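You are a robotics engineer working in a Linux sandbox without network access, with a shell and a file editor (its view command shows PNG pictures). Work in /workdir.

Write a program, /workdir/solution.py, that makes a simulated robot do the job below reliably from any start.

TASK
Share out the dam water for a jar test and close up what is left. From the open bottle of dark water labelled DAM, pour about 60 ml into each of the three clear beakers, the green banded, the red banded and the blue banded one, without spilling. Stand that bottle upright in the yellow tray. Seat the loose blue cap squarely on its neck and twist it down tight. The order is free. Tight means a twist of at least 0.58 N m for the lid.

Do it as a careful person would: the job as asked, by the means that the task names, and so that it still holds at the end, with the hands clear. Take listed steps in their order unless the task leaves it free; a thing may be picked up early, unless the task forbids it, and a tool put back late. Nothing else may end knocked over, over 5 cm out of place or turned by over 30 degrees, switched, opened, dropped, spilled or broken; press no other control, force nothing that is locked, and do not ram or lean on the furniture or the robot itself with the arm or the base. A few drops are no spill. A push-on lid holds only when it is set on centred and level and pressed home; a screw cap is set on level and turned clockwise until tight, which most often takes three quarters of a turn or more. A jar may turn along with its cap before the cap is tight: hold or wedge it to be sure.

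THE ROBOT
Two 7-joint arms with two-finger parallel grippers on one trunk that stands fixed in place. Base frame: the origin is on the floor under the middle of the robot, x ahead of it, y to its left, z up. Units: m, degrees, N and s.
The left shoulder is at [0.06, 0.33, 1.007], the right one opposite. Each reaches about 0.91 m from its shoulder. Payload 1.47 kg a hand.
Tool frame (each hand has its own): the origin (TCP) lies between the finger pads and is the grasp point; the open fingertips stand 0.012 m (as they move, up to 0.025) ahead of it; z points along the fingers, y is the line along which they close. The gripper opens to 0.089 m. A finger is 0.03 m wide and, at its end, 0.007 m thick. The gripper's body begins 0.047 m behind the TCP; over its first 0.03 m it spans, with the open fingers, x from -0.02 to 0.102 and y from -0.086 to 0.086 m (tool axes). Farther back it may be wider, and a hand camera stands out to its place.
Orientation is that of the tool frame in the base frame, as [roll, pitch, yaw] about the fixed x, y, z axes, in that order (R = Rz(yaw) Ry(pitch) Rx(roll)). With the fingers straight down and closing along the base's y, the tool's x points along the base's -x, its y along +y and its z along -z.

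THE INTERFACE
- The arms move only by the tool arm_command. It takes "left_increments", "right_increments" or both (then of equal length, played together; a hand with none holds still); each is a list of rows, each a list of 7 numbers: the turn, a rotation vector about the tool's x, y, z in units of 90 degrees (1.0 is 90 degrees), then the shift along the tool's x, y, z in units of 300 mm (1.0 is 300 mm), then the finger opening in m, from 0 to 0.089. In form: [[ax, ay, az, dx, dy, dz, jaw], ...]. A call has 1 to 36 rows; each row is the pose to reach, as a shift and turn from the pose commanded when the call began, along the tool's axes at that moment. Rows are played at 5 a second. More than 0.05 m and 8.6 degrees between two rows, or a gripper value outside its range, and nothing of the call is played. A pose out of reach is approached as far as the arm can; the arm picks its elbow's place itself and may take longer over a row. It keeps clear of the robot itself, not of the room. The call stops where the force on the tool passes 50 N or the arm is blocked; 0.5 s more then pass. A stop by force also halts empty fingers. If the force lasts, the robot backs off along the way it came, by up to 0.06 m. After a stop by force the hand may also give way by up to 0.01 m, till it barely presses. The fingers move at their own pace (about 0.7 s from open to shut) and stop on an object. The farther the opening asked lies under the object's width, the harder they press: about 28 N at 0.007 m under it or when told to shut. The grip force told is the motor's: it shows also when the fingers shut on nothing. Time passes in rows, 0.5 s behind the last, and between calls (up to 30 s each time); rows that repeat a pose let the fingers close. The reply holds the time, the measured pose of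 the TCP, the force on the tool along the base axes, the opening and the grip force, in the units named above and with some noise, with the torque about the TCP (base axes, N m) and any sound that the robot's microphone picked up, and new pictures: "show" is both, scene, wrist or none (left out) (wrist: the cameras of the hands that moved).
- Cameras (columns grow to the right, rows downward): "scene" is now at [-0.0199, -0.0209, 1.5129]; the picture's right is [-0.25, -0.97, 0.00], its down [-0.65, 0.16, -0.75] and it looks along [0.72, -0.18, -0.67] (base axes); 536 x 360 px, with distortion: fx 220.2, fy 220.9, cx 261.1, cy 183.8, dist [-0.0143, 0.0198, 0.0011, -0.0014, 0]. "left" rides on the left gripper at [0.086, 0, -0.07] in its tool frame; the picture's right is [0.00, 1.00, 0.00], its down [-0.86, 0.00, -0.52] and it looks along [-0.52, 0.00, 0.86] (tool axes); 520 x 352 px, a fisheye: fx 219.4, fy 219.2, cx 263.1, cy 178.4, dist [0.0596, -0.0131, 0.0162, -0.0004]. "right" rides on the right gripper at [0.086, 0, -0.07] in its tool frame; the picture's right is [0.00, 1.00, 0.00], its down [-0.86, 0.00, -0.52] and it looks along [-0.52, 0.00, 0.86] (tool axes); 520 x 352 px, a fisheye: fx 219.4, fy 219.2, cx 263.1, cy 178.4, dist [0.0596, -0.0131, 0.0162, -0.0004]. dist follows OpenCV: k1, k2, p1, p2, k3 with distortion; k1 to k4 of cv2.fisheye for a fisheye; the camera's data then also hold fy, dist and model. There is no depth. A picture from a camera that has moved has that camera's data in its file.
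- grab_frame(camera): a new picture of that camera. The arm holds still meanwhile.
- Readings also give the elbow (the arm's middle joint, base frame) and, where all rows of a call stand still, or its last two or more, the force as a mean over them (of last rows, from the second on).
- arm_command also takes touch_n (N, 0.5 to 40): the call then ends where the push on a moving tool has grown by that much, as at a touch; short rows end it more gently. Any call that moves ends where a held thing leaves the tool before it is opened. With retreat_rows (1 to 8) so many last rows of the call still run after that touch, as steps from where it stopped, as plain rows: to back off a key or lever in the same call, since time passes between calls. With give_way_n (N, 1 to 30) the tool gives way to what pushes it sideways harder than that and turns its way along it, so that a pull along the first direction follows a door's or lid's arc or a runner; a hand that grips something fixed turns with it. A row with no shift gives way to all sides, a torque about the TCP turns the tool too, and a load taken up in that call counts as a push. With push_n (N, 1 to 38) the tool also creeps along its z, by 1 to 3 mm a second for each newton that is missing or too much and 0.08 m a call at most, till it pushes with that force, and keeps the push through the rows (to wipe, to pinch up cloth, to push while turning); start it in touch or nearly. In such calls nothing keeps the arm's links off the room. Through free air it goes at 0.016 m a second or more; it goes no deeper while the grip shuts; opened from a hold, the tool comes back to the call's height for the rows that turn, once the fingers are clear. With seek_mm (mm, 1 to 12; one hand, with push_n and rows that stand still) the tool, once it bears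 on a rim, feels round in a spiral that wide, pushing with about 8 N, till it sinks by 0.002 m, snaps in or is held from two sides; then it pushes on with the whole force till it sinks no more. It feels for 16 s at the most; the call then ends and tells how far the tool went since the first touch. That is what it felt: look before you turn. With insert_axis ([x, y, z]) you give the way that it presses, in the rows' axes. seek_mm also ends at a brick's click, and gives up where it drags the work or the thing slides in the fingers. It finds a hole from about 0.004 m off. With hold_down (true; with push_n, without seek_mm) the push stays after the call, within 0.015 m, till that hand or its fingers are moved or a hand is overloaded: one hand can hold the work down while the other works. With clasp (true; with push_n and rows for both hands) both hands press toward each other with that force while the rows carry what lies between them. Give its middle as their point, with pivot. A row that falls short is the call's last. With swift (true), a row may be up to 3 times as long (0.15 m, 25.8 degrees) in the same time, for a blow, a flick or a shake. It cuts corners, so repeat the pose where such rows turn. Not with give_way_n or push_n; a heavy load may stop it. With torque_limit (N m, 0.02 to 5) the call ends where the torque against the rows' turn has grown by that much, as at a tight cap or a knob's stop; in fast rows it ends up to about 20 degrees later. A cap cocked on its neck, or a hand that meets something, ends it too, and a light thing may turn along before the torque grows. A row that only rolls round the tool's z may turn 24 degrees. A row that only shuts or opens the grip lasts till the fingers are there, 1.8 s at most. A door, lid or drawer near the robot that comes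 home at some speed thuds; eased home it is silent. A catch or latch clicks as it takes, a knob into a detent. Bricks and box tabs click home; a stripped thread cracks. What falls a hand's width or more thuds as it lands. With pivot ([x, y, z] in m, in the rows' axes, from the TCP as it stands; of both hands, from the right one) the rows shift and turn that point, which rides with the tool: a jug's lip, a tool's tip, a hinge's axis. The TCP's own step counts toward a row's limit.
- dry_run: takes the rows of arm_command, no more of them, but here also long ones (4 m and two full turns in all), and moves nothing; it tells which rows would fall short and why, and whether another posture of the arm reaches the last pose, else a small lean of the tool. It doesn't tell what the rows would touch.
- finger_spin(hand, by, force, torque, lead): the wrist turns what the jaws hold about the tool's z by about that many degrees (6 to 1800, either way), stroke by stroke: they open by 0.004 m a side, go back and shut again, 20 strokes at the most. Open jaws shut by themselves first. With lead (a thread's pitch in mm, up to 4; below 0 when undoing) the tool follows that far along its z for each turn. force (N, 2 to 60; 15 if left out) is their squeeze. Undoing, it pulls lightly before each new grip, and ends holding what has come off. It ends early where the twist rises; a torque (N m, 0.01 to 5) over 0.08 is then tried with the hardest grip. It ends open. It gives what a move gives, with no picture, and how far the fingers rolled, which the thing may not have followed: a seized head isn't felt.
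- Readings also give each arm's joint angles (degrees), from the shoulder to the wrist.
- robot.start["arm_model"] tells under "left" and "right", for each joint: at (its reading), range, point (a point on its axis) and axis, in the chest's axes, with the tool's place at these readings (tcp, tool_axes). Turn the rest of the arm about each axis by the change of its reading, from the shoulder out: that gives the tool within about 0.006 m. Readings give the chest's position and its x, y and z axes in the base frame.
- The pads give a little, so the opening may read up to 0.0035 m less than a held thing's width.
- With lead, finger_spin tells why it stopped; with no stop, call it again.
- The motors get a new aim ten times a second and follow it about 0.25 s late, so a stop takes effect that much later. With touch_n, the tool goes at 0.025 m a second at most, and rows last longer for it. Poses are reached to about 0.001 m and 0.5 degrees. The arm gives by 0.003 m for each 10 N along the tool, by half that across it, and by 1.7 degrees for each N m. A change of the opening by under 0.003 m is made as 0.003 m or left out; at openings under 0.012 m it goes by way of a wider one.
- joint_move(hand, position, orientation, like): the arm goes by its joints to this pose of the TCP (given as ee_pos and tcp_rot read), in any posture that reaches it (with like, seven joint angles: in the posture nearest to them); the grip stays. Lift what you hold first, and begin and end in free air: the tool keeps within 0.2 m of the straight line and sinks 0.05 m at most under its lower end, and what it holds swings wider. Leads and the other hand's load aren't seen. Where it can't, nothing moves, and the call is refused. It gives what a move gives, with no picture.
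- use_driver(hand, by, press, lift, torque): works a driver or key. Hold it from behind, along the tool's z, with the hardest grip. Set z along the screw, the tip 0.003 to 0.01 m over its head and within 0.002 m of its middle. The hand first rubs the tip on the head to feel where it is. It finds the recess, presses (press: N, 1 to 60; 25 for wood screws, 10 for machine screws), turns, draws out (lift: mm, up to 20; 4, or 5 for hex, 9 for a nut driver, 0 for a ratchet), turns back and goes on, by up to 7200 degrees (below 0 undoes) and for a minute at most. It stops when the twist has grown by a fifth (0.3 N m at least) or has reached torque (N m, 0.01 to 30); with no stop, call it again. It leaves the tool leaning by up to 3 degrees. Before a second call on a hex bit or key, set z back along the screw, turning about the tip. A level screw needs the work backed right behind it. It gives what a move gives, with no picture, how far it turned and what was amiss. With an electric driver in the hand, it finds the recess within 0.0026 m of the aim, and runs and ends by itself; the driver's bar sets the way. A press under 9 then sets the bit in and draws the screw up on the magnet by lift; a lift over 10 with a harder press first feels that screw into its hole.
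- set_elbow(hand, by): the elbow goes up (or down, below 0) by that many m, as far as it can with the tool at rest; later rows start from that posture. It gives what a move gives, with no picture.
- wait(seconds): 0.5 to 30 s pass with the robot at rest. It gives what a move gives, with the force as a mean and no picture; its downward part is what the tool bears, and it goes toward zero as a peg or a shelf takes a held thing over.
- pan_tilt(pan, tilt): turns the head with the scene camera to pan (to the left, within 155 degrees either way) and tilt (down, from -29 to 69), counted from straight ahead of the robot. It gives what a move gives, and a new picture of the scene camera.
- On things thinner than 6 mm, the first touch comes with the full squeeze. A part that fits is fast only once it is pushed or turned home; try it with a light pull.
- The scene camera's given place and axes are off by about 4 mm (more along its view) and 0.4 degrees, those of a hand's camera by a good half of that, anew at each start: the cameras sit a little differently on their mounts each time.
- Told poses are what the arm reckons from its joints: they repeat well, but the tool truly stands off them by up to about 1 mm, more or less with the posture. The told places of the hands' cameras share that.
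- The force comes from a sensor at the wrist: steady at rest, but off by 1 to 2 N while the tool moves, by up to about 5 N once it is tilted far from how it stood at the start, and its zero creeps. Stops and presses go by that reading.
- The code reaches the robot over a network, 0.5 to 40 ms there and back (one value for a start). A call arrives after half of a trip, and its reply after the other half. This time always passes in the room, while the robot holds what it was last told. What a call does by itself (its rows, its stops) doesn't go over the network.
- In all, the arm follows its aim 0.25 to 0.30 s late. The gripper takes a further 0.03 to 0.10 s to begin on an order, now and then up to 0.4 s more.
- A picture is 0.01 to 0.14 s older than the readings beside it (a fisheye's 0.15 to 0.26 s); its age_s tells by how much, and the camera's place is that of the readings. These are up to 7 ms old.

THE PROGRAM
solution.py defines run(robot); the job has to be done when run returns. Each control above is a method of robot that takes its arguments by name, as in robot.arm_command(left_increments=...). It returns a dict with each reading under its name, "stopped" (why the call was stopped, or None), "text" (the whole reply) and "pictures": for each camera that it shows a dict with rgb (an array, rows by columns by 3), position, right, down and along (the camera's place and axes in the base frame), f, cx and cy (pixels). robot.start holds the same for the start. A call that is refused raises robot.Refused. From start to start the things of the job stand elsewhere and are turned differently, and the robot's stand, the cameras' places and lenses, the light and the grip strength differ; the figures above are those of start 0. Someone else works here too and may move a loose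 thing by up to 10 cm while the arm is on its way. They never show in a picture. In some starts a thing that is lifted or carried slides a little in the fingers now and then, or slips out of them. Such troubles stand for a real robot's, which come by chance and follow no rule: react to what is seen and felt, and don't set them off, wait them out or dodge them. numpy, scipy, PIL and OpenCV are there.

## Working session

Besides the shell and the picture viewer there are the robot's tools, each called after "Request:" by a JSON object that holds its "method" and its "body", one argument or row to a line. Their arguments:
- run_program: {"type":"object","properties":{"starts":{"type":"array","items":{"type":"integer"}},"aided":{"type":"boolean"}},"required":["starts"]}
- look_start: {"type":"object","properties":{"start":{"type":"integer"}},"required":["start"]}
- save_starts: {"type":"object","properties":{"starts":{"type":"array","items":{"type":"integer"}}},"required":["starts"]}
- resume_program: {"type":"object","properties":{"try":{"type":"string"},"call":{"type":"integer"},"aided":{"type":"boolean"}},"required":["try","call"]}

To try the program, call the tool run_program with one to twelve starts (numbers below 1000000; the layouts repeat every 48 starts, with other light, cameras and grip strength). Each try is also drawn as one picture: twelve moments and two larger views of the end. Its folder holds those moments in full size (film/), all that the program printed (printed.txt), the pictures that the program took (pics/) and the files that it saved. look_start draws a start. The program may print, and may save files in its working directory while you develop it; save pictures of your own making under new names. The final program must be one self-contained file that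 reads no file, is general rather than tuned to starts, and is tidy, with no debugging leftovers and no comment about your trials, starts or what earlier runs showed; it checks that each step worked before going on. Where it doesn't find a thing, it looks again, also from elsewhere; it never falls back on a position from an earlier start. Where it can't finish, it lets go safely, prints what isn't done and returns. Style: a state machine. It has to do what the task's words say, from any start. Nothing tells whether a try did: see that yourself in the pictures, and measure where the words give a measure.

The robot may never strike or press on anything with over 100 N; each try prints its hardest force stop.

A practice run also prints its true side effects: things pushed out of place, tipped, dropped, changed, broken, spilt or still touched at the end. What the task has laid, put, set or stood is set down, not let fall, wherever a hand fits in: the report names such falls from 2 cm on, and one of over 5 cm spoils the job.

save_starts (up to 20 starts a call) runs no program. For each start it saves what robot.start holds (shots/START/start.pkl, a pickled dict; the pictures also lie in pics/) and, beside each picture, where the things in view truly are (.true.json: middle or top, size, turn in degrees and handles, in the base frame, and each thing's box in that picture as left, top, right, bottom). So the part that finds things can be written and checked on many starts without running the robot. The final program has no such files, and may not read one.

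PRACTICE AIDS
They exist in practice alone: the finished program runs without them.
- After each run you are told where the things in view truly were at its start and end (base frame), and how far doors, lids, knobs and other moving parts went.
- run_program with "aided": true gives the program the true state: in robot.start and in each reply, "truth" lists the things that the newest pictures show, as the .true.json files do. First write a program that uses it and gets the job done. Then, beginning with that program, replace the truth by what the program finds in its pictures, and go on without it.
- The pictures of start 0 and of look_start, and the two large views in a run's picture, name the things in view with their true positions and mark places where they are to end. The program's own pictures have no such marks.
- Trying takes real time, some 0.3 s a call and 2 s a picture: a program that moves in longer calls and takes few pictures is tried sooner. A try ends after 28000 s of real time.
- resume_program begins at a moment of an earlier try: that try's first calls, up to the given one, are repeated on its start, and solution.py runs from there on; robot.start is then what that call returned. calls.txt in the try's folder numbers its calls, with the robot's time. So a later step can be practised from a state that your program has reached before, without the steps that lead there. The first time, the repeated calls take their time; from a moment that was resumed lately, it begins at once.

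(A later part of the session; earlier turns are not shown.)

```bash
cd /workdir; sed -n 420,900p solution.py
```

```text
        rise = rise + np.nansum(np.clip(steps, -0.25, 0.25), 1)
    return float(points[2 + gaussian_filter1d(rise, 1.0).argmax(), 0, 0])


def see_water(view, place):
    """The millilitres in the beaker under the camera, or None if that can't be told.

    The rim's size fixes where the beaker stands from the camera; the level is the height at
    which the dark water meets the wall.  A thin layer has no clear edge and goes by its shade.
    """
    rim = fit_rim(view, place)
    if rim.support < 0.3 or abs(rim.radius - RIM_R) > 0.004:
        return None
    foot = view.eye + (rim.centre - view.eye) * RIM_R / rim.radius - UP * RIM_H
    out = spokes(144)
    wall = foot + out * WATER_R
    lever = ((wall - view.eye) * out).sum(1)
    floor = 1 - view.read('dark', foot + UP * 0.01 + out * np.array([0.006, 0.012, 0.018])[:, None, None])
    dry = 1 - view.read('dark', wall[lever > 0.03] + UP * np.array([0.045, 0.05, 0.055])[:, None, None])
    if np.isfinite(floor).sum() < 100 or np.isfinite(dry).sum() < 50:
        return None
    floor, dry = np.nanmedian(floor), np.nanmedian(dry)
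    if floor > 0.56 * dry:
        return float(100 * max(1 - floor / dry, 0) ** 2)
    level = 0.019
    for reach in (0.010, 0.002):
        drop = view.eye[2] - foot[2] - level
        offsets = trace(view, 'dark', wall + UP * level, out, reach, 0.25 * (dry - floor))
        fit, support = fit_offsets(np.c_[out[:, :2], lever / drop], offsets, 0.0003, (0.00005, 0.00005, 0.02))
        level += fit[2] / (1 + fit[2] / drop)
    return float(math.pi * WATER_R ** 2 * (level - WATER_FLOOR) * 1e6) if support > 0.35 else None


# --------------------------------------------------------------------------- foreseeing

HOME = np.radians([10, -48, 0, 147, -19, 27, 21])   # an easy posture, the hand over the bench's edge
TWIST_JOINT = 2         # twists the upper arm; at zero the elbow is on top
ELBOW_RANGE = np.radians([30, 170])


class ArmModel:
    """One arm's kinematics, worked out for many postures at once."""

    def __init__(self, model, chest):
        self.at = np.radians(model['at'])
        self.low, self.high = np.radians(model['range']).T
        self.low[3], self.high[3] = ELBOW_RANGE
        self.points = np.array(model['point']) @ chest.R.T + chest.p
        self.axes = np.array(model['axis']) @ chest.R.T
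        self.axes /= np.linalg.norm(self.axes, axis=1, keepdims=True)
        self.tool = carried(Pose(np.array(model['tcp']), np.array(model['tool_axes']).T), chest)

    def links(self, postures):
        """The tool's poses, a point on each joint's axis, and those axes."""
        spin, shift = np.tile(np.eye(3), (len(postures), 1, 1)), np.zeros((len(postures), 3))
        points, axes = [], []
        for point, axis, angles in zip(self.points, self.axes, (postures - self.at).T):
            points.append(spin @ point + shift)
            axes.append(spin @ axis)
            spin = spin @ Rotation.from_rotvec(np.outer(angles, axis)).as_matrix()
            shift = points[-1] - spin @ point
        return Pose(spin @ self.tool.p + shift, spin @ self.tool.R), np.stack(points, 1), np.stack(axes, 1)

    def follow(self, postures, goals, rounds=3, locked=()):
        """The postures that bring the tool to nearby goals with the least motion, and the miss."""
        for _ in range(rounds):
            tool, points, axes = self.links(postures)
            error = np.c_[goals.p - tool.p, 0.3 * np.cross(tool.R, goals.R, axis=1).sum(2) / 2]
            effect = np.concatenate([np.cross(axes, tool.p[:, None] - points), 0.3 * axes], 2)
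            effect[:, list(locked)] = 0
            for _ in range(2):
                square = effect.transpose(0, 2, 1) @ effect + 1e-5 * np.eye(6)
                step = (effect @ np.linalg.solve(square, error[..., None]))[..., 0]
                at_stop = np.where(step > 0, postures >= self.high, postures <= self.low)
                if not at_stop.any():
                    break
                effect[at_stop] = 0
            step /= np.maximum(1, np.abs(step).max(1, keepdims=True) / 0.3)
            postures = np.clip(postures + step, self.low, self.high)
        return postures, np.linalg.norm(error, axis=1)

    def postures_for(self, goals):
        """Easy postures for goals anywhere in reach, grown from the home posture."""
        postures = np.tile(HOME, (len(goals.p), 1))
        home = self.links(postures)[0]
        spin = Rotation.from_matrix(home.R.transpose(0, 2, 1) @ goals.R).as_rotvec()
        for part in np.linspace(0.1, 1, 10):
            on_way = Pose(home.p + part * (goals.p - home.p),
                          home.R @ Rotation.from_rotvec(part * spin).as_matrix())
            postures = self.follow(postures, on_way, rounds=2, locked=[TWIST_JOINT])[0]
        return self.follow(postures, goals)[0]

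    def balls(self, postures, on_tool):
        """Balls (x, y, z, radius) that cover the given ones of the tool frame, wrist and forearm."""
        tool, points, axes = self.links(postures)
        wrist, elbow = points[:, 4], points[:, 3]
        back = axes[:, 4] * np.sign(((elbow - wrist) * axes[:, 4]).sum(1, keepdims=True))
        arm = [(wrist + points[:, 6]) / 2, wrist, *(wrist + back * k for k in (0.06, 0.12, 0.18, 0.24)), elbow]
        centres = np.concatenate([on_tool[:, :3] @ tool.R.transpose(0, 2, 1) + tool.p[:, None],
                                  np.stack(arm, 1)], 1)
        radii = np.r_[on_tool[:, 3], 0.038, 0.040, 0.046, 0.050, 0.054, 0.058, 0.070]
        return np.concatenate([centres, np.broadcast_to(radii[:, None], (*centres.shape[:2], 1))], 2)


def fingertip_balls(jaw):
    return np.array([(x, side * (jaw / 2 + 0.005), z, 0.008)
                     for x in (-0.010, 0.010) for side in (-1, 1) for z in (-0.002, 0.018)])


def hand_balls(jaw):
    """Balls that cover the finger linkages, the gripper's body, the flange and the camera."""
    knuckle = 0.042 + 0.33 * jaw
    linkage = ((jaw / 2 + 0.006, -0.022), (knuckle - 0.008, -0.040), (knuckle, -0.058), (knuckle - 0.018, -0.075))
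    return np.array([(0, side * y, z, 0.015) for side in (-1, 1) for y, z in linkage]
                    + [(0, y, -0.071, 0.025) for y in (-0.028, 0, 0.028)]
                    + [(0, y, -0.110, 0.032) for y in (-0.014, 0.014)]
                    + [(0, 0, z, 0.039) for z in (-0.15, -0.185, -0.22, -0.255)]
                    + [(0.092, 0, -0.080, 0.018), (0.060, 0, -0.100, 0.016)])


LOAD_BALLS = {'cap': np.array([(0, 0, CAP_H / 2, 0.023)]),
              'bottle': np.array([(0, 0, h, BOTTLE_R + 0.001) for h in (0.031, 0.055, 0.080)]
                                 + [(0, 0, RING_H + 0.003, 0.023)]
                                 + [(x, y, 0.008, 0.009) for x, y, _ in spokes(8) * 0.023])}


def load_balls(load, grip):
    """Balls in the tool frame that cover a thing held with a grip."""
    if load is None:
        return np.zeros((0, 4))
    balls = LOAD_BALLS[load]
    return np.c_[(balls[:, :3] - grip.p) @ grip.R, balls[:, 3]]


def corner_distance(a, b):
    """The distance from a solid that a point lies beyond by a and b in two square directions."""
    return np.hypot(np.maximum(a, 0), np.maximum(b, 0)) + np.minimum(np.maximum(a, b), 0)


class Room:
    """Where the bench and the things on it were last seen."""

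    DRUMS = {'bottle': ((BOTTLE_R, SHOULDER_H + 0.007), (CAP_R, CLOSED_H + CAP_H)), 'cap': ((CAP_R, CAP_H),),
             **{colour: ((BEAKER_R, BEAKER_H),) for colour in BEAKERS}}

    def __init__(self):
        self.edge = None
        self.places = {}
        self.worths = {}
        self.changes = 0

    def strip(self):
        """The box of the bench in which the things of the job stand."""
        return self.edge, self.edge + WORK_DEPTH, -0.8, 0.8

    def note(self, name, seen):
        """Take a sighting in, unless a better one has shown the thing at about the same place."""
        off = apart(seen.place, self.places.get(name, seen.place))
        if seen.worth > 0.7 * self.worths.get(name, 0.0) or off > 0.012 + 0.06 / seen.worth ** 2:
            self.places[name], self.worths[name] = np.array(seen.place), seen.worth
            self.changes += off > 0.02

    def forget(self, name):
        """Strike a thing that has been picked up."""
        del self.places[name], self.worths[name]

    def beyond_tray(self, points):
        """How far points lie outside the tray's walls; below zero within them."""
        x, y, yaw = self.places['tray']
        beyond = np.abs((np.asarray(points)[..., :2] - (x, y)) @ turn(UP, yaw)[:2, :2]) - TRAY_HALF
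        return corner_distance(beyond[..., 0], beyond[..., 1])

    def gaps(self, balls):
        """Each ball's gap to each obstacle, by the obstacle's name."""
        x, y, z, radius = np.moveaxis(balls, -1, 0)
        height, back = z - BENCH, self.edge + WORK_DEPTH
        gaps = {'bench': corner_distance(self.edge - 0.01 - x, height),
                'equipment': np.minimum(corner_distance(back - x, height - 0.14),
                                        corner_distance(back + 0.09 - x, height - 0.45))}
        for name, place in self.places.items():
            if name == 'tray':
                gaps[name] = corner_distance(np.abs(self.beyond_tray(balls) + 0.004) - 0.008, height - TRAY_H)
            else:
                level = np.hypot(x - place[0], y - place[1])
                gaps[name] = np.min([corner_distance(level - r, height - h) for r, h in self.DRUMS[name]], 0)
        return {name: gap - radius for name, gap in gaps.items()}


# One way of doing a step: the tool's poses, a bonus for a favoured way, and what the step needs to know
Way = namedtuple('Way', 'route bonus detail')
Plan = namedtuple('Plan', 'worth route detail posture')
LEAST_GAP = 0.003


def stacked(poses):
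    return Pose(np.array([pose.p for pose in poses]), np.array([pose.R for pose in poses]))


def foresee(room, hand, ways, start, jaw, load=None, grip=None, touches=(), other=None):
    """Play ways through on the arm's model; plans for those that are clear and in reach, best first.

    The arm starts from 'here', or by a 'swing' of its joints to a way's first pose, or is
    only imagined 'there'.  The fingertips and the load may come up to the things in `touches`.
    """
    ways, model = list(ways), hand.model
    if not ways:
        return []
    paths = [path([hand.pose, *way.route] if start == 'here' else way.route, 0.03, 10) for way in ways]
    near = np.r_[fingertip_balls(jaw), load_balls(load, grip)]
    on_tool = np.r_[near, hand_balls(jaw)]
    others = other.balls(with_load=False) if other else np.zeros((0, 4))
    least = {}

    def mind_gaps(which, postures):
        balls = model.balls(postures, on_tool)
        gaps = {name: gap[:, len(near) if name in ('bench', *touches) else 0:]
                for name, gap in room.gaps(balls).items()}
        centres = balls[..., :3].reshape(-1, 3)
        close = others[((others[:, :3] > centres.min(0) - 0.16) & (others[:, :3] < centres.max(0) + 0.16)).all(1)]
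        if len(close):
            gaps['arm'] = (cdist(centres, close[:, :3]) - close[:, 3]).min(1).reshape(len(balls), -1) - balls[..., 3]
        for name, gap in gaps.items():
            so_far = least.setdefault(name, np.ones(len(ways)))
            so_far[which] = np.minimum(so_far[which], gap.min(1))

    alive = np.arange(len(ways))
    if start == 'here':
        first = np.tile(hand.posture, (len(ways), 1))
    else:
        first = model.postures_for(stacked([poses[0] for poses in paths]))
    if start == 'swing':
        for part in np.linspace(0.1, 0.9, 9):
            mind_gaps(alive, hand.posture + part * (first - hand.posture))
    postures, lengths = first.copy(), np.array([len(poses) for poses in paths])
    sound, margin, travel = np.ones(len(ways), bool), np.ones(len(ways)), np.zeros(len(ways))
    for k in range(1 if start == 'here' else 0, lengths.max()):
        alive = np.flatnonzero(sound & (lengths > k))
        if not len(alive):
            break
        after, miss = model.follow(postures[alive], stacked([paths[i][k] for i in alive]), rounds=4)
        step = np.abs(after - postures[alive]).max(1)
        postures[alive] = after
        travel[alive] += step + 4 * np.maximum(step - 0.25, 0)
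        margin[alive] = np.minimum(margin[alive], np.minimum(after - model.low, model.high - after).min(1))
        mind_gaps(alive, after)
        sound[alive] = (miss < 0.002) & (step < 0.6)
        sound &= np.min(list(least.values()), 0) > LEAST_GAP
    crowding = sum(np.maximum(1 - gap / 0.045, 0) ** 2 + 2 * np.maximum(1 - gap / 0.012, 0) for gap in least.values())
    strain = np.maximum(1 - margin / 0.4, 0) ** 2
    worth = np.array([way.bonus for way in ways]) - 2 * (crowding + strain) - 0.08 * travel
    plans = [Plan(worth[i], ways[i].route, ways[i].detail, first[i]) for i in np.flatnonzero(sound)]
    return sorted(plans, key=lambda plan: -plan.worth)


# --------------------------------------------------------------------------- ways of doing the steps

def side_grip(dip, height):
    """The tool's pose in the frame of a bottle that it holds by the body."""
    return Pose(np.array([-0.003, 0.0, height]), tool_frame(0, dip))


def top_grip(lean):
    """The tool's pose in the frame of a cap that it holds from above with its fingertips."""
    frame = tool_frame(0, 90 - lean)
    return Pose(UP * (0.010 + 0.015 * math.sin(math.radians(lean))) - frame[:, 2] * 0.016, frame)


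# Grips with their bonuses.  The low, level one keeps the camera out of the other hand's way.
CARRY_GRIPS = ((side_grip(22, 0.062), 0.0), (side_grip(14, 0.062), -0.5), (side_grip(28, 0.066), -0.7))
STEADY_GRIPS = ((side_grip(5, 0.048), 0.0),)
CAP_GRIPS = ((top_grip(0), 0.0), (top_grip(15), -1.5), (top_grip(30), -2.0))
CAP_JAW = 0.062
CARRY_H = 0.105         # at this height a load passes over the beakers
FREE_H = 0.21           # and at this one a hand may swing
LOOK_POINT = np.array([0.025, 0.0, 0.085])   # in the tool frame: in full view, also past a held cap
POURING_HAND = np.r_[fingertip_balls(2 * BOTTLE_R), hand_balls(2 * BOTTLE_R)]
PEEK_TILT, GAUGE_TILT = 30, 74

# The water that stays in the bottle at a tilt
TILTS = (40, 46, 52, 58, 61, 64, 67, 70, 73, 76, 79, 82, 85, 88, 91, 94, 99)
KEPT = (284, 277, 268, 254, 246, 235, 221, 204, 181, 156, 130, 104, 79, 56, 35, 17, 0)
DWELL = 2.5             # seconds that a burst stays at its steepest

Grasp = namedtuple('Grasp', 'place grip')
Spout = namedtuple('Spout', 'beaker yaw towards lift')


def kept_at(tilt):
    return float(np.interp(tilt, TILTS, KEPT))


def tilt_keeping(water):
    return float(np.interp(water, KEPT[::-1], TILTS[::-1]))


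def lagging(poured):
    """What the bottle still holds beyond what it keeps, when a burst has poured so much."""
    return 4.0 + 0.2 * poured


def way_in(at, yaw, back, up):
    """The high pose and the near one by which a hand comes to a pose, or leaves it."""
    near = shifted(at, UP * up - heading(yaw) * back)
    return Pose(above(near.p, FREE_H) - heading(yaw) * 0.03, at.R), near


def ways_to_grasp(hand, place, grips, lift):
    """Routes (high, near, at, lifted) that bring the open fingers round the standing bottle.

    A hand that is not to lift it comes from its own side if it can, to leave room for the other one.
    """
    for (grip, bonus), swerve, slope in itertools.product(grips, range(-60, 61, 15), ((0.07, 0.03), (0.04, 0.09))):
        yaw = hand.bearing(place) + swerve
        at = carried(grip, standing(place, 0.0, yaw))
        bonus -= 2 * slope[1] + (0.0 if lift else max(1 + hand.side * yaw / 50, 0))
        yield Way([*way_in(at, yaw, *slope), at, shifted(at, UP * lift)], bonus, Grasp(place, grip))


def ways_to_set(hand, grip, place, floor=0.0, bonus=0.0):
    """Routes (over, at, near, high) that set a load down and leave it."""
    for swerve, slope in itertools.product(range(-60, 61, 15), ((0.07, 0.03), (0.04, 0.09))):
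        yaw = hand.bearing(place) + swerve
        at = carried(grip, standing(place, floor, yaw))
        route = [shifted(at, UP * (CARRY_H - floor)), at, *way_in(at, yaw, *slope)[::-1]]
        yield Way(route, bonus - 2 * slope[1], Grasp(place, grip))


def ways_from_above(hand, place, top, height, grips):
    """Routes (high, two looks a quarter turn apart, near, at) to a cap's foot at a height.

    In both looks the circle at the height `top` lies at the same point of the tool frame.
    """
    bearing = hand.bearing(place)
    for (grip, bonus), swerve, lean, quarter in itertools.product(grips, range(-90, 91, 15), (0, 12), (-90, 90)):
        at = carried(grip, standing(place, height, bearing + swerve))
        frame = turn(heading(bearing - 90), lean) @ at.R
        first, second = (Pose(above(place, top) - axes @ LOOK_POINT, axes)
                         for axes in (frame @ turn(UP, quarter), frame))
        high = Pose(above(first.p, FREE_H) - heading(bearing) * 0.05, first.R)
        yield Way([high, first, second, shifted(at, UP * 0.025), at], bonus - lean / 40, Grasp(place, grip))


def ways_to_wait(hand, grip, place):
    """Routes that lift the cap and hold it on the hand's own side of the bottle."""
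    for (height, inward), aside, short, yaw in itertools.product(((0.16, 0.05), (0.20, 0.05), (0.20, 0.13)),
                                                                 (0.18, 0.24), (0.02, 0.10), range(-60, 61, 30)):
        clear = Pose(above(hand.pose.p, height) - heading(hand.bearing(hand.pose.p)) * inward, hand.pose.R)
        waiting = carried(grip, standing((place[0] - short, place[1] + hand.side * aside), FREE_H - 0.025, yaw))
        yield Way([shifted(hand.pose, UP * 0.02), clear, waiting], hand.side * yaw / 300, None)


def tipped(grip, place, spout, tilt, high=False):
    """The tool's pose with the bottle tilted and its lip over the middle of the beaker at a place.

    The lip is as low as lets hand and bottle clear the rim; or else high, and drawn back from the beaker.
    """
    towards = heading(spout.towards)
    tip = turn(np.cross(UP, towards), tilt)
    from_lip = carried(grip, Pose(-tip @ (towards * NECK_R + UP * MOUTH_H), tip @ turn(UP, spout.yaw)))
    balls = np.r_[POURING_HAND, load_balls('bottle', grip)]
    from_lip = shifted(from_lip, -towards * (0.04 if high else 0.008))
    centres, reach = from_lip.p + balls[:, :3] @ from_lip.R.T, balls[:, 3] + 0.012
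    beside = 0.0 if high else 4 * np.maximum(np.hypot(centres[:, 0], centres[:, 1]) - BEAKER_R - 0.8 * reach, 0)
    height = BEAKER_H + spout.lift + (reach - centres[:, 2] - beside).max()
    return shifted(from_lip, above(place, height))


def ways_to_pour(hand, grip, beaker, place, last):
    """Routes (upright, peek, then ever steeper) that tip the bottle over a beaker up to a last tilt."""
    bonuses = {45: -0.6, 60: 0.0, 75: -0.2, 90: -1.0}
    for swerve, side, aside, lift in itertools.product(range(-60, 61, 15), (-1, 1), bonuses, (0.0, 0.02)):
        yaw = hand.bearing(place) + swerve
        spout = Spout(beaker, yaw, yaw + side * aside, lift)
        route = [tipped(grip, place, spout, tilt, high=True) for tilt in (0, PEEK_TILT)]
        route += [tipped(grip, place, spout, tilt) for tilt in np.linspace(TILTS[0], last, 7)]
        yield Way(route, bonuses[aside] - 40 * lift, spout)


# --------------------------------------------------------------------------- moving

class Stuck(Exception):
    """A step can't be done as things stand."""


class NoWay(Stuck):
    """A hand can't get to a thing."""


class Hand:
    """One arm of the robot: its readings, what it holds, and its moves to poses of the base frame."""

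    WIDTHS = {'bottle': 2 * BOTTLE_R, 'cap': 2 * CAP_R}

    def __init__(self, robot, name):
        start = robot.start
        chest = Pose(np.array(start['chest position']), np.array(start['chest axes']).T)
        self.robot, self.name, self.side = robot, name, 1 if name == 'left' else -1
        self.model = ArmModel(start['arm_model'][name], chest)
        self.jaw, self.load, self.grip = OPEN, None, None
        self.first_grip = self.drum = self.lie = None
        self.way_in = []
        self.note(start)

    def note(self, reply):
        """Take this arm's readings from a reply."""
        angles = reply[f'{self.name}_tcp_rot']
        self.pose = Pose(np.array(reply[f'{self.name}_ee_pos']),
                         Rotation.from_euler('xyz', angles, degrees=True).as_matrix())
        self.posture = np.radians(reply[f'{self.name}_joint angles'])
        self.width = reply[f'{self.name}_width']
        if self.load and not self.holds(self.load):
            lost, self.load = self.load, None
            raise Stuck(f'the {lost} has left the {self.name} hand')
        return reply

    def holds(self, thing):
        return -0.005 < self.width - self.WIDTHS[thing] < 0.003

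    def bearing(self, place):
        """The heading from the shoulder to a place."""
        shoulder = self.model.points[0]
        return math.degrees(math.atan2(place[1] - shoulder[1], place[0] - shoulder[0]))

    def frame_for(self, grip):
        """The pose of a thing that the hand has in a grip."""
        axes = self.pose.R @ grip.R.T
        return Pose(self.pose.p - axes @ grip.p, axes)

    def load_height(self):
        """How high over the bench the held thing's foot is."""
        return self.frame_for(self.grip).p[2] - BENCH

    def balls(self, with_load=True):
        on_tool = np.r_[fingertip_balls(self.width), hand_balls(self.width),
                        load_balls(self.load if with_load else None, self.grip)]
        balls = self.model.balls(self.posture[None], on_tool)[0]
        balls[:len(on_tool), :3] = on_tool[:, :3] @ self.pose.R.T + self.pose.p
        return balls

    def rows(self, poses):
        here = self.pose
        rows = [np.r_[Rotation.from_matrix(here.R.T @ pose.R).as_rotvec() / (math.pi / 2),
                      (pose.p - here.p) @ here.R / 0.3, self.jaw].tolist() for pose in poses]
        return {f'{self.name}_increments': rows}

    def play(self, poses, **options):
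        return self.note(self.robot.arm_command(**self.rows(poses), **options))

    def reaches(self, route):
        return 'every row is in reach' in self.robot.dry_run(**self.rows(route))['text']

    def move(self, *route, step=0.03, swing=7.0, rest=1, within=0.008):
        """Go through free air along straight lines."""
        poses = path([self.pose, *route], step, swing)[1:] + [route[-1]] * rest
        for first in range(0, len(poses), MOST_ROWS):
            stopped = self.play(poses[first:first + MOST_ROWS])['stopped']
            if stopped:
                raise Stuck(f'the {self.name} hand was stopped: {stopped}')
        if np.linalg.norm(self.pose.p - route[-1].p) > within:
            raise Stuck(f'the {self.name} hand fell short')

    def swing(self, pose, posture=None):
        """Go by the joints from one free pose to another."""
        if posture is None:
            posture = self.model.postures_for(stacked([pose]))[0]
        if np.abs(posture - self.posture).max() > 0.03:
            angles = Rotation.from_matrix(pose.R).as_euler('xyz', degrees=True)
            self.note(self.robot.joint_move(hand=self.name, position=pose.p.tolist(), orientation=angles.tolist(),
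                                            like=np.degrees(posture).tolist()))

    def feel(self, rise, force):
        """Go gently up (or down, below zero) until a force resists; whether one did."""
        poses = between(self.pose, shifted(self.pose, UP * rise), max(0.0015, abs(rise) / MOST_ROWS), 1)
        return bool(self.play(poses, touch_n=force)['stopped'])

    def set_jaw(self, jaw):
        self.jaw = jaw
        self.play([self.pose] * 3)

    def close_on(self, thing, grip, drum=None):
        """Grip a thing; with the name of its blue drum, also note where the camera sees that."""
```

```bash
cd /workdir; sed -n 900,1230p solution.py
```

```text
        """Grip a thing; with the name of its blue drum, also note where the camera sees that."""
        self.set_jaw(self.WIDTHS[thing] - 0.015)
        if not self.holds(thing):
            raise Stuck(f'the {self.name} hand has not got the {thing}')
        self.load, self.grip, self.first_grip, self.drum = thing, grip, grip, drum
        if drum:
            self.lie = self.see_drum(self.picture())

    def see_drum(self, picture):
        lie = see_held(picture, self.frame_for(self.grip), self.drum, may_tip=self.load == 'bottle')
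        if lie is None:
            raise Stuck(f'the {self.load} is not seen between the fingers')
        return lie

    def has_slid(self, picture, least=0.0015):
        """Whether a carried thing has slid or tipped in the fingers; if so, the grip is brought up to date."""
        if not (self.load and self.drum):
            return False
        lie, top = self.see_drum(picture), UP * BLUE_DRUMS[self.drum][0]
        slide, pitch = (lie.shift - self.lie.shift) * (1, 0, 1), lie.pitch - self.lie.pitch
        sight = top - self.grip.p - self.grip.R @ CAMERA
        in_depth = sight * (slide @ sight) / (sight @ sight)
        if np.linalg.norm(slide - 0.7 * in_depth) < least:
            return False
        print(f'  the {self.load} has slid by {1000 * np.linalg.norm(slide):.0f} mm')
        back = turn(LEFT, -pitch)
        self.grip = carried(self.grip, Pose(top - back @ (top + slide), back))
        return True

    def check_grip(self):
        if np.linalg.norm(self.grip.p - self.first_grip.p) > 0.012:
            raise Stuck(f'the {self.load} has slid too far and has to be gripped anew')

    def twists_by(self, torque):
        """Whether what is between the fingers withstands a clockwise torque without turning far."""
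        jaw = self.jaw
        self.set_jaw(0.02)
        start, twist = self.pose, 0.0
        rest = np.array(self.play([start] * 3)[f'{self.name}_moment'])
        for _ in range(10):
            reply = self.play([Pose(self.pose.p, self.pose.R @ turn(UP, 0.7))] * 3)
            twist = (rest - reply[f'{self.name}_moment']) @ start.R[:, 2]
            if twist > torque:
                break
        self.set_jaw(jaw)
        print(f'  the cap bears a twist of {twist:.2f} N m')
        return twist > torque

    def spin(self, by, **options):
        """Turn the cap between the fingers stroke by stroke; how far, and whether it then bound."""
        reply = self.robot.finger_spin(hand=self.name, by=by, force=20, lead=math.copysign(LEAD, by), **options)
        self.note(reply)
        self.jaw = self.width
        return reply['fingers rolled'], 'rose to the torque' in reply['text']

    def let_go(self):
        """Open the fingers; less wide when they point down, as round the cap, where room is scarce."""
        self.load = None
        self.set_jaw(CAP_JAW if self.pose.R[2, 2] < -0.8 else OPEN)

    def wait(self, seconds):
        self.note(self.robot.wait(seconds=seconds))

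    def eye(self):
        return self.pose.p + self.pose.R @ CAMERA

    def picture(self):
        """A new picture, placed by the tool's own reading so that what it shows fits the tool's moves."""
        return {**self.robot.grab_frame(camera=self.name)['pictures'][self.name], 'position': self.eye()}


# --------------------------------------------------------------------------- the job

VIEWPOINTS = (((0.47, 0.28, 1.18), 35), ((0.53, 0.16, 1.20), 45), ((0.53, 0.50, 1.20), 45))
PARKED = ((0.38, 0.58, 1.20), 35)
BURST = 40.0
TOUCH, PULL = 4, 8      # the forces that tell that a load stands, and that the cap is fast on the neck
SNUG, TWIST = 0.2, 0.72  # the torques (N m) for running the cap down and for twisting it home
HANDING_OVER = -4.5     # the worth of an errand that has to be left to the other hand
LEAST_THREAD = 100      # a cap that binds after fewer degrees is cocked
VISITS = {'survey': 10, 'recover': 10, 'take_bottle': 14, 'pour': 30, 'set_down': 10}   # else 6 each


Station = namedtuple('Station', 'worth capper grips')


def mirrored(hand, spot):
    """A pose that is given for the left hand as place and dip, for either hand."""
    (x, y, z), dip = spot
    return Pose(np.array([x, hand.side * y, z]), tool_frame(0, dip))


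def best_worth(plans):
    return plans[0].worth if plans else -math.inf


def best_at_places(plans):
    """The best worth among the plans for each place."""
    return {tuple(plan.detail.place): plan.worth for plan in reversed(plans)}


def true_centre(looks, height):
    """A circle's place from two looks (tool pose, eye, place as seen) with the tool rolled between.

    The camera sits a little off its told place.  That error turns with the tool; the circle doesn't.
    """
    design, seen = [], []
    for pose, eye, place in looks:
        sight = above(place, height) - eye
        onto_level = np.eye(3) - np.outer(sight, UP) / sight[2]
        design.append(np.c_[np.eye(2), (onto_level @ pose.R)[:2, :2]])
        seen.append(place)
    fit = np.linalg.solve(np.concatenate(design), np.concatenate(seen))
    return fit[:2], float(np.linalg.norm(fit[2:]))


class Job:
    """The state machine: each state is a method that does one step and names the next state."""

    def __init__(self, robot):
        self.robot = robot
        self.hands = [Hand(robot, 'right'), Hand(robot, 'left')]
        self.room = Room()
        self.shares = dict.fromkeys(BEAKERS, 0.0)
        self.water, self.gauged = KEPT[1], False    # until some of it is gauged, the most there can be
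        self.cap, self.turned = 'loose', 0.0
        self.bad_spots = []
        self.carrier = self.capper = self.cap_grips = None

    def run(self):
        state, visits = 'survey', Counter()
        while state != 'finish':
            visits[state] += 1
            state = self.attempt(state if visits[state] <= VISITS.get(state, 6) else 'give_up')
        self.report()

    def attempt(self, state):
        print(state)
        try:
            return getattr(self, state)()
        except (Stuck, self.robot.Refused) as trouble:
            print(f'  {trouble}')
            if isinstance(trouble, NoWay) and state in ('steady_bottle', 'seat_cap', 'tighten'):
                self.bad_spots.append(self.room.places['bottle'])
            return 'recover'

    def report(self):
        missing = [f'the {beaker} beaker has {self.shares[beaker]:.0f} ml' for beaker in self.unfilled()]
        missing += [] if self.cap == 'tight' else ['the cap is not tight']
        missing += [] if self.in_tray() else ['the bottle is not in the tray']
        print('Not done: ' + '; '.join(missing) if missing else 'Done.')

    # ----- what is known

    def unfilled(self):
        return [beaker for beaker in BEAKERS if self.shares[beaker] < SHARE - 8]

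    def in_tray(self):
        places = self.room.places
        return 'bottle' in places and 'tray' in places and self.room.beyond_tray(places['bottle']) < -0.04

    def other(self, hand):
        return self.hands[1 - self.hands.index(hand)]

    def next_step(self):
        """The state that goes on with the job while both hands are empty."""
        if self.unfilled():
            return 'take_bottle'
        if self.cap == 'tight':
            return 'finish' if self.in_tray() else 'take_bottle'
        stations = self.capping_stations([self.room.places['bottle']])
        if not stations:
            return 'take_bottle'
        _, self.capper, self.cap_grips = stations.popitem()[1]
        return 'take_cap' if self.cap == 'loose' else 'steady_bottle'

    # ----- looking

    def view(self, hand):
        """A hand's picture; a slide of the carried bottle that it shows counts as a change of the room."""
        view = View(hand.picture(), hand.balls())
        if hand.has_slid(view.pic) and hand.load == 'bottle':
            self.room.changes += 1
        return view

    def drum(self):
        return 'bottle' if self.cap == 'loose' else 'closed'

    def take_in(self, view):
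        """Note the things that stand in a view; their sightings by name."""
        room, seen = self.room, {}

        def note(name, sighted):
            if sighted:
                seen[name] = sighted
                room.note(name, sighted)

        for colour, sighted in see_beakers(view, room.strip(), room.places).items():
            note(colour, sighted)
        if 'bottle' in room.places or all(hand.load != 'bottle' for hand in self.hands):
            note('bottle', see_blue(view, room.strip(), self.drum(), room.places))
        if self.cap == 'loose' and all(hand.load != 'cap' for hand in self.hands):
            note('cap', see_blue(view, room.strip(), 'cap', room.places))
        note('tray', see_tray([view], room.strip(), 0.62))
        return seen

    def look(self, hand):
        return self.take_in(self.view(hand))

    def sees_change(self, hand):
        """Look; whether a thing has been moved or the carried bottle has slid."""
        changes = self.room.changes
        self.look(hand)
        return self.room.changes != changes

    def still_there(self, hand, name, place, within):
        """Look; whether a thing is seen within a distance of its place and nothing has been moved."""
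        changes = self.room.changes
        seen = self.look(hand).get(name)
        if seen is None:
            raise Stuck(f'the {name} is not in sight')
        self.room.places[name] = seen.place
        return self.room.changes == changes and apart(seen.place, place) < within

    # ----- planning

    def imagine(self, hand, ways, jaw, **load):
        return foresee(self.room, hand, ways, 'there', jaw, **load)

    def plan(self, hand, ways, start, jaw, touches):
        """The best way from where the hand is, or None."""
        plans = foresee(self.room, hand, ways, start, jaw, hand.load, hand.grip, touches, self.other(hand))
        return next((plan for plan in plans[:6] if start == 'swing' or hand.reaches(plan.route)), None)

    def plan_approach(self, hand, ways, jaw, touches):
        """Swing a parked hand near a thing and look at it; then the best of its ways from there."""
        if hand.load is None and hand.pose.p[2] > BENCH + FREE_H - 0.01:
            plan = self.plan(hand, ways(), 'swing', jaw, touches)
            if plan:
                with contextlib.suppress(self.robot.Refused):
                    hand.swing(plan.route[0], plan.posture)
                self.look(hand)
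        plan = self.plan(hand, ways(), 'here', jaw, touches)
        if plan is None:
            raise NoWay(f'the {hand.name} hand has no clear way to the {touches[0]}')
        if hand.load is None and hand.jaw != jaw:
            hand.set_jaw(jaw)
        return plan

    def free_spots(self):
        """Places on the front of the bench with room round them, away from where a step has failed."""
        room = self.room
        others = [place for name, place in room.places.items() if name != 'tray'] + self.bad_spots
        spots = itertools.product(room.edge + np.array([0.045, 0.075, 0.11, 0.15, 0.20]), np.arange(-0.40, 0.45, 0.035))
        return [spot for spot in spots
                if room.beyond_tray(spot) > 0.055 and all(apart(spot, place) > 0.095 for place in others)]

    def grasp_worths(self, hand, spots, grips, lift):
        ways = (way for spot in spots for way in ways_to_grasp(hand, spot, grips, lift))
        return best_at_places(self.imagine(hand, ways, OPEN, touches=('bottle',)))

    def capping_stations(self, spots):
        """The spots where one hand can cap the bottle while the other steadies it.

        If there is none, then those where a leaning hand can at least seat the cap.
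        """
        stations = self.stations_for(spots, CAP_GRIPS)
        return stations or (self.stations_for(spots, CAP_GRIPS[-1:]) if self.cap == 'loose' else {})

    def stations_for(self, spots, grips):
        stations = {}
        for capper in self.hands:
            fetch = 0.0
            if self.cap == 'loose':
                ways = ways_from_above(capper, self.room.places['cap'], CAP_H, 0.0, grips)
                fetch = best_worth(self.imagine(capper, ways, CAP_JAW, touches=('cap',)))
            if fetch == -math.inf:
                continue
            near = [spot for spot in spots if apart(spot, capper.model.points[0]) < 0.85
                    and all(apart(spot, bad) > 0.05 for bad in self.bad_spots)]
            ways = (way for spot in near
                    for way in ways_from_above(capper, spot, CLOSED_H + CAP_H, CLOSED_H, grips[:1]))
            caps = best_at_places(self.imagine(capper, ways, CAP_JAW, touches=('bottle',)))
            for spot, hold in self.grasp_worths(self.other(capper), caps, STEADY_GRIPS, 0.0).items():
                station = Station(fetch + caps[spot] + hold, capper, grips)
                if spot not in stations or station.worth > stations[spot].worth:
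                    stations[spot] = station
        return stations

    def pouring_ways(self, hand, grip, beaker):
        last = tilt_keeping(self.water + self.shares[beaker] - SHARE - (25 if self.gauged else 85))
        return ways_to_pour(hand, grip, beaker, self.room.places[beaker], last)

    def tray_ways(self, hand, grip):
        x, y, yaw = self.room.places['tray']
        for offset in itertools.product((0.0, -0.035, 0.035), (0.0, -0.02, 0.02)):
            place = (x, y) + turn(UP, yaw)[:2, :2] @ offset
            yield from ways_to_set(hand, grip, place, TRAY_FLOOR, -15 * math.hypot(*offset))

    def pouring_worth(self, hand, beaker):
        grip = CARRY_GRIPS[0][0]
        return best_worth(self.imagine(hand, self.pouring_ways(hand, grip, beaker), 2 * BOTTLE_R,
                                       load='bottle', grip=grip, touches=(beaker,)))

    def fitness(self, hand):
        """How well a hand can take the bottle and do with it what is left to do."""
        grasps = self.grasp_worths(hand, [self.room.places['bottle']], CARRY_GRIPS, CARRY_H)
        errands = [self.pouring_worth(hand, beaker) for beaker in self.unfilled()]
        if self.cap == 'tight':
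            grip = CARRY_GRIPS[0][0]
            errands.append(best_worth(self.imagine(hand, self.tray_ways(hand, grip), OPEN,
                                                   load='bottle', grip=grip, touches=('bottle',))))
        return max(grasps.values(), default=-math.inf) + sum(max(worth, HANDING_OVER) for worth in errands)

    # ----- parts of steps

    def park(self, hand):
        hand.swing(mirrored(hand, PARKED))

    def back_off(self, hand):
        """Draw a hand back: by the way it came to the bottle, else along its fingers, up and towards its shoulder."""
        if hand.load is None:
            hand.let_go()
        if hand.way_in and np.linalg.norm(hand.pose.p - hand.way_in[-1].p) < 0.01:
            hand.move(*hand.way_in[-2::-1])
            return
        if hand.pose.p[2] < BENCH + 0.17:
            hand.move(shifted(hand.pose, -hand.pose.R[:, 2] * 0.04), within=1.0)
        for height, inward, aside in ((0.17, 0.03, 0.0), (FREE_H + 0.02, 0.07, 0.06)):
            pose = hand.pose
            if pose.p[2] < BENCH + height:
```

```bash
cd /workdir; sed -n 1230,1548p solution.py
```

```text
            if pose.p[2] < BENCH + height:
                by = np.array([0, hand.side * aside, 0]) - heading(hand.bearing(pose.p)) * inward
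                hand.move(Pose(above(pose.p + by, height), pose.R), within=1.0)

    def grasp_bottle(self, hand, grips, lift):
        """Bring the open fingers round the bottle, looking on the way; the plan, or None if it has moved."""
        places = self.room.places
        plan = self.plan_approach(hand, lambda: ways_to_grasp(hand, places['bottle'], grips, lift), OPEN, ('bottle',))
        high, near, at, _ = plan.route
        hand.move(high)
        if not self.still_there(hand, 'bottle', plan.detail.place, 0.012):
            return None
        frame = Pose(above(places['bottle'], 0.0), at.R @ plan.detail.grip.R.T)
        changes = self.room.changes
        for pose, step in ((near, 0.03), (at, 0.015)):
            hand.move(shifted(pose, frame.p - above(plan.detail.place, 0.0)), step=step)
            view = self.view(hand)
            self.take_in(view)
            lie = see_held(view.pic, frame, self.drum())
            if lie is None or np.linalg.norm(lie.shift) > 0.016 or self.room.changes != changes:
                hand.move(near, high)
                return None
            frame = shifted(frame, frame.R @ lie.shift * (1, 1, 0))
        hand.way_in = [high, near, hand.pose]
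        return plan

    def come_over(self, hand, name, top, height, grips):
        """Centre the hand over a round thing by two looks; (pose to go down to, grip), or None."""
        places = self.room.places
        plan = self.plan_approach(hand, lambda: ways_from_above(hand, places[name], top, height, grips),
                                  CAP_JAW, (name,))
        high, first, second, near, at = plan.route

        def aimed(pose):
            return shifted(pose, np.r_[places[name] - plan.detail.place, 0])

        looks = []
        for route in ((high, first), (second,)):
            hand.move(*map(aimed, route), rest=2)
            if not self.still_there(hand, name, places[name], 0.012):
                hand.move(high)
                return None
            looks.append((hand.pose, hand.eye(), places[name]))
        places[name], error = true_centre(looks, top)
        if error > 0.008:
            hand.move(high)
            return None
        grip = hand.grip if hand.load else plan.detail.grip
        at = shifted(aimed(at), at.R @ grip.R.T @ (grip.p - plan.detail.grip.p))
        hand.move(shifted(at, near.p - plan.route[-1].p), step=0.02, rest=2)
        return at, grip

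    def put_down(self, hand, plan):
        """Carry the load to a plan's place, lower it by touch until it stands, let go and leave.

        The hand looks shortly before the place and right over it, and gives the plan up (False)
        if things are no longer as it thought.
        """
        over, at, near, high = plan.route
        load, place = hand.load, plan.detail.place
        on_way = [pose for pose in between(hand.pose, over, 0.02, 5) if apart(pose.p, over.p) > 0.2]
        for pose in (*on_way[-1:], over):
            hand.move(pose, step=0.02)
            if self.sees_change(hand):
                return False
        hand.move(shifted(at, UP * (TRAY_H + 0.006)), step=0.02)
        if not hand.feel(-TRAY_H - 0.018, TOUCH) or hand.pose.p[2] > at.p[2] + 0.010:
            self.bad_spots.append(place)
            hand.move(over)
            raise Stuck(f'the {load} finds no footing')
        hand.let_go()
        self.room.note(load, Sighting(place, 1.0))
        hand.move(near, high)
        self.look(hand)
        return True

    # ----- the states

    def survey(self):
        """Find everything anew with both hands' cameras, from more viewpoints if need be."""
        room = self.room = Room()
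        wanted = {'bottle', 'tray', *BEAKERS} | ({'cap'} if self.cap == 'loose' else set())
        for viewpoint in VIEWPOINTS:
            for hand in self.hands:
                hand.swing(mirrored(hand, viewpoint))
            views = [self.view(hand) for hand in self.hands]
            room.edge = room.edge or see_bench_edge(views)
            for view in views:
                self.take_in(view)
            tray = see_tray(views, room.strip(), 0.55)
            if tray:
                room.note('tray', tray)
            if wanted <= set(room.places):
                return self.next_step()
        raise Stuck('not found: ' + ', '.join(sorted(wanted - set(room.places))))

    def take_bottle(self):
        """Pick the bottle up with the hand that can do most with it."""
        hand = self.carrier = max(self.hands, key=self.fitness)
        self.park(self.other(hand))
        plan = self.grasp_bottle(hand, CARRY_GRIPS, CARRY_H)
        if plan is None:
            return 'take_bottle'
        hand.close_on('bottle', plan.detail.grip, self.drum())
        self.room.forget('bottle')
        hand.move(shifted(hand.pose, UP * CARRY_H), step=0.015)
        self.look(hand)
        return 'pour' if self.unfilled() else 'stand_in_tray' if self.cap == 'tight' else 'set_down'

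    def pour(self):
        """Give one beaker its share, taking the hardest one in reach first, while the tilt is least."""
        hand, places = self.carrier, self.room.places
        hand.check_grip()
        plans = [self.plan(hand, self.pouring_ways(hand, hand.grip, beaker), 'here', hand.width, (beaker,))
                 for beaker in self.unfilled()]
        if not all(plans):      # the bottle has to change hands: leave to the other one what it does better
            plans = [plan for plan in plans
                     if plan and plan.worth > self.pouring_worth(self.other(hand), plan.detail.beaker) - 0.5]
        plan = min(plans, key=lambda plan: plan.worth, default=None)
        if plan is None:
            return 'set_down'
        spout, (upright, peek) = plan.detail, plan.route[:2]
        aimed = places[spout.beaker]
        hand.move(upright, peek, step=0.02, swing=5)
        try:
            if self.still_there(hand, spout.beaker, aimed, 0.012):
                self.fill(hand, spout)
        finally:
            if hand.load:
                hand.move(peek, upright, step=0.02)
        return 'pour'

    def fill(self, hand, spout):
        """Pour in bursts; after each the bottle is tipped back and the water in the beaker is read."""
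        beaker, place = spout.beaker, self.room.places[spout.beaker]
        tilt = TILTS[0]

        def tip(to, swing):
            nonlocal tilt
            tilts = np.linspace(tilt, to, max(1, math.ceil(abs(to - tilt) / swing)) + 1)[1:]
            hand.move(*(tipped(hand.grip, place, spout, each) for each in tilts), swing=8)
            tilt = to

        hand.move(tipped(hand.grip, place, spout, tilt), step=0.02, swing=5)
        try:
            tip(np.clip(tilt_keeping(self.water) - 10, tilt, GAUGE_TILT), 4)
            if self.sees_change(hand):
                return
            for _ in range(8):
                before = self.shares[beaker]
                wanted = min(SHARE - before, BURST)
                if wanted < 4:
                    break
                steepest = tilt_keeping(self.water - wanted - lagging(wanted))
                tip(max(tilt, tilt_keeping(self.water + 10)), 4)
                tip(steepest, 1.2)
                hand.wait(DWELL)
                tip(min(steepest - 10, GAUGE_TILT), 4)
                hand.wait(1.5)
                picture = hand.picture()
                seen = see_water(View(picture, hand.balls()), place)
                poured = wanted if seen is None else max(seen - before, 0.0)
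                self.shares[beaker] += poured
                self.water -= poured
                print(f'  the {beaker} beaker has {self.shares[beaker]:.0f} ml')
                if hand.has_slid(picture) or seen is None:
                    break
                self.learn(poured, steepest)
        finally:
            if hand.load:
                tip(TILTS[0], 5)

    def learn(self, poured, steepest):
        """What is left in the bottle follows from a burst's tilt and, once water has run, from the sum too."""
        by_tilt = kept_at(steepest) + lagging(poured)
        self.water = (by_tilt + self.water) / 2 if self.gauged else by_tilt
        self.gauged = self.gauged or poured > 8

    def set_down(self):
        """Stand the bottle on the bench where it can be capped, or else where the other hand can take it."""
        hand, spots = self.carrier, self.free_spots()
        if self.unfilled() or self.cap == 'tight':
            worths = self.grasp_worths(self.other(hand), spots, CARRY_GRIPS[:1], CARRY_H)
        else:
            worths = {spot: station.worth for spot, station in self.capping_stations(spots).items()}
        ways = (way for spot, worth in worths.items() for way in ways_to_set(hand, hand.grip, spot, bonus=worth))
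        plan = self.plan(hand, ways, 'here', OPEN, ('bottle',))
        if plan is None:
            raise Stuck('no place to set the bottle down')
        return self.next_step() if self.put_down(hand, plan) else 'set_down'

    def take_cap(self):
        """Pick the cap up squarely and hold it ready beside the bottle."""
        hand = self.capper
        self.park(self.other(hand))
        found = self.come_over(hand, 'cap', CAP_H, 0.0, self.cap_grips)
        if found is None:
            return self.next_step()
        at, grip = found
        hand.move(at, step=0.008, rest=2)
        hand.close_on('cap', grip, 'cap')
        self.room.forget('cap')
        plan = self.plan(hand, ways_to_wait(hand, grip, self.room.places['bottle']), 'here', hand.width, ('cap',))
        if plan is None:
            raise Stuck('no way to carry the cap')
        hand.move(*plan.route, step=0.02)
        return 'steady_bottle'

    def steady_bottle(self):
        """Hold the standing bottle low down, so that it can't shift or turn under the cap."""
        hand = self.other(self.capper)
        if self.capper.load is None:
            self.park(self.capper)
        plan = self.grasp_bottle(hand, STEADY_GRIPS, 0.0)
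        if plan is None:
            return 'steady_bottle'
        hand.close_on('bottle', plan.detail.grip)
        return 'seat_cap' if self.cap == 'loose' else 'tighten'

    def seat_cap(self):
        """Lower the cap onto the neck and press it on; if it stays on the rim, feel round for the fit."""
        hand = self.capper
        hand.check_grip()
        found = self.come_over(hand, 'bottle', RING_H, SEATED_H, ((hand.grip, 0.0),))
        if found is None:
            return 'seat_cap'
        clear, down = shifted(hand.pose, UP * 0.02), (-UP @ hand.pose.R).tolist()
        hand.move(shifted(found[0], UP * (MOUTH_H - SEATED_H + 0.004)), step=0.005, rest=2)
        hand.feel(SEATED_H - MOUTH_H - 0.010, TOUCH)
        for feeling in ({}, {'seek_mm': 4}):
            hand.play([hand.pose] * 6, push_n=7, insert_axis=down, **feeling)
            hand.has_slid(hand.picture(), least=0.004)
            if hand.load_height() < SEATED_H + 0.004:
                break
        if hand.load_height() < SEATED_H + 0.004 or hand.feel(0.015, PULL):
            hand.let_go()
            self.cap, self.turned = 'seated', 0.0
        hand.move(clear, step=0.015, within=0.02)
        if self.cap == 'loose':
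            return 'seat_cap'
        return 'tighten' if self.cap_grips is CAP_GRIPS else 'leave_bottle'

    def tighten(self):
        """Run the cap down its thread lightly, twist it home, and prove the twist at the wrist."""
        hand = self.capper
        found = self.come_over(hand, 'bottle', SEATED_H + CAP_H, SEATED_H, CAP_GRIPS[:1])
        if found is None:
            return 'tighten'
        hand.move(found[0], step=0.008, rest=2)
        for torque in (SNUG, TWIST, TWIST):
            turned, bound = hand.spin(720, torque=torque)
            self.turned += turned
            if bound and self.turned < LEAST_THREAD:
                return 'unscrew'
            if bound and torque > TIGHT and hand.twists_by(TIGHT + 0.06):
                self.cap = 'tight'
                break
        hand.let_go()
        hand.move(shifted(hand.pose, UP * 0.045), step=0.015, within=0.02)
        return 'leave_bottle' if self.cap == 'tight' else 'tighten'

    def unscrew(self):
        """Undo a cap that has bound too soon; it is then put down, to be gripped squarely anew."""
        hand = self.capper
        hand.spin(-540)
        if not hand.holds('cap'):
            raise Stuck('the cap does not come off')
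        hand.close_on('cap', CAP_GRIPS[0][0])
        self.cap = 'loose'
        return 'recover'

    def leave_bottle(self):
        """Take first the upper hand away from the standing bottle, then the one that steadies it."""
        holder = self.other(self.capper)
        self.back_off(self.capper)
        self.park(self.capper)
        holder.let_go()
        self.back_off(holder)
        return self.next_step()

    def stand_in_tray(self):
        """Stand the closed bottle in the tray; the survey that follows shows whether it is there."""
        hand = self.carrier
        plan = self.plan(hand, self.tray_ways(hand, hand.grip), 'here', OPEN, ('bottle',))
        if plan is None:
            return 'set_down'
        return 'survey' if self.put_down(hand, plan) else 'stand_in_tray'

    def recover(self):
        """Lift the hands clear and put down what they carry, to start afresh."""
        for hand in sorted(self.hands, key=lambda hand: -hand.pose.p[2]):
            if hand.load and hand.load_height() < 0.004:
                hand.let_go()
            elif hand.load == 'cap' and hand.feel(0.015, PULL):
                hand.let_go()
                self.cap = 'seated'
            if hand.load != 'bottle':
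                self.back_off(hand)
        for hand in sorted(self.hands, key=lambda hand: hand.load is not None):
            if hand.load:
                ways = (way for spot in self.free_spots() for way in ways_to_set(hand, hand.grip, spot))
                plan = self.plan(hand, ways, 'here', CAP_JAW if hand.load == 'cap' else OPEN, (hand.load,))
                if plan is None:
                    raise Stuck(f'no place to put the {hand.load} down')
                if not self.put_down(hand, plan):
                    return 'recover'
            self.park(hand)
        return 'survey'

    def give_up(self):
        """Leave everything standing safely when a step keeps failing."""
        for _ in range(3):
            if self.attempt('recover') != 'recover':
                break
        return 'finish'


def run(robot):
    Job(robot).run()
```

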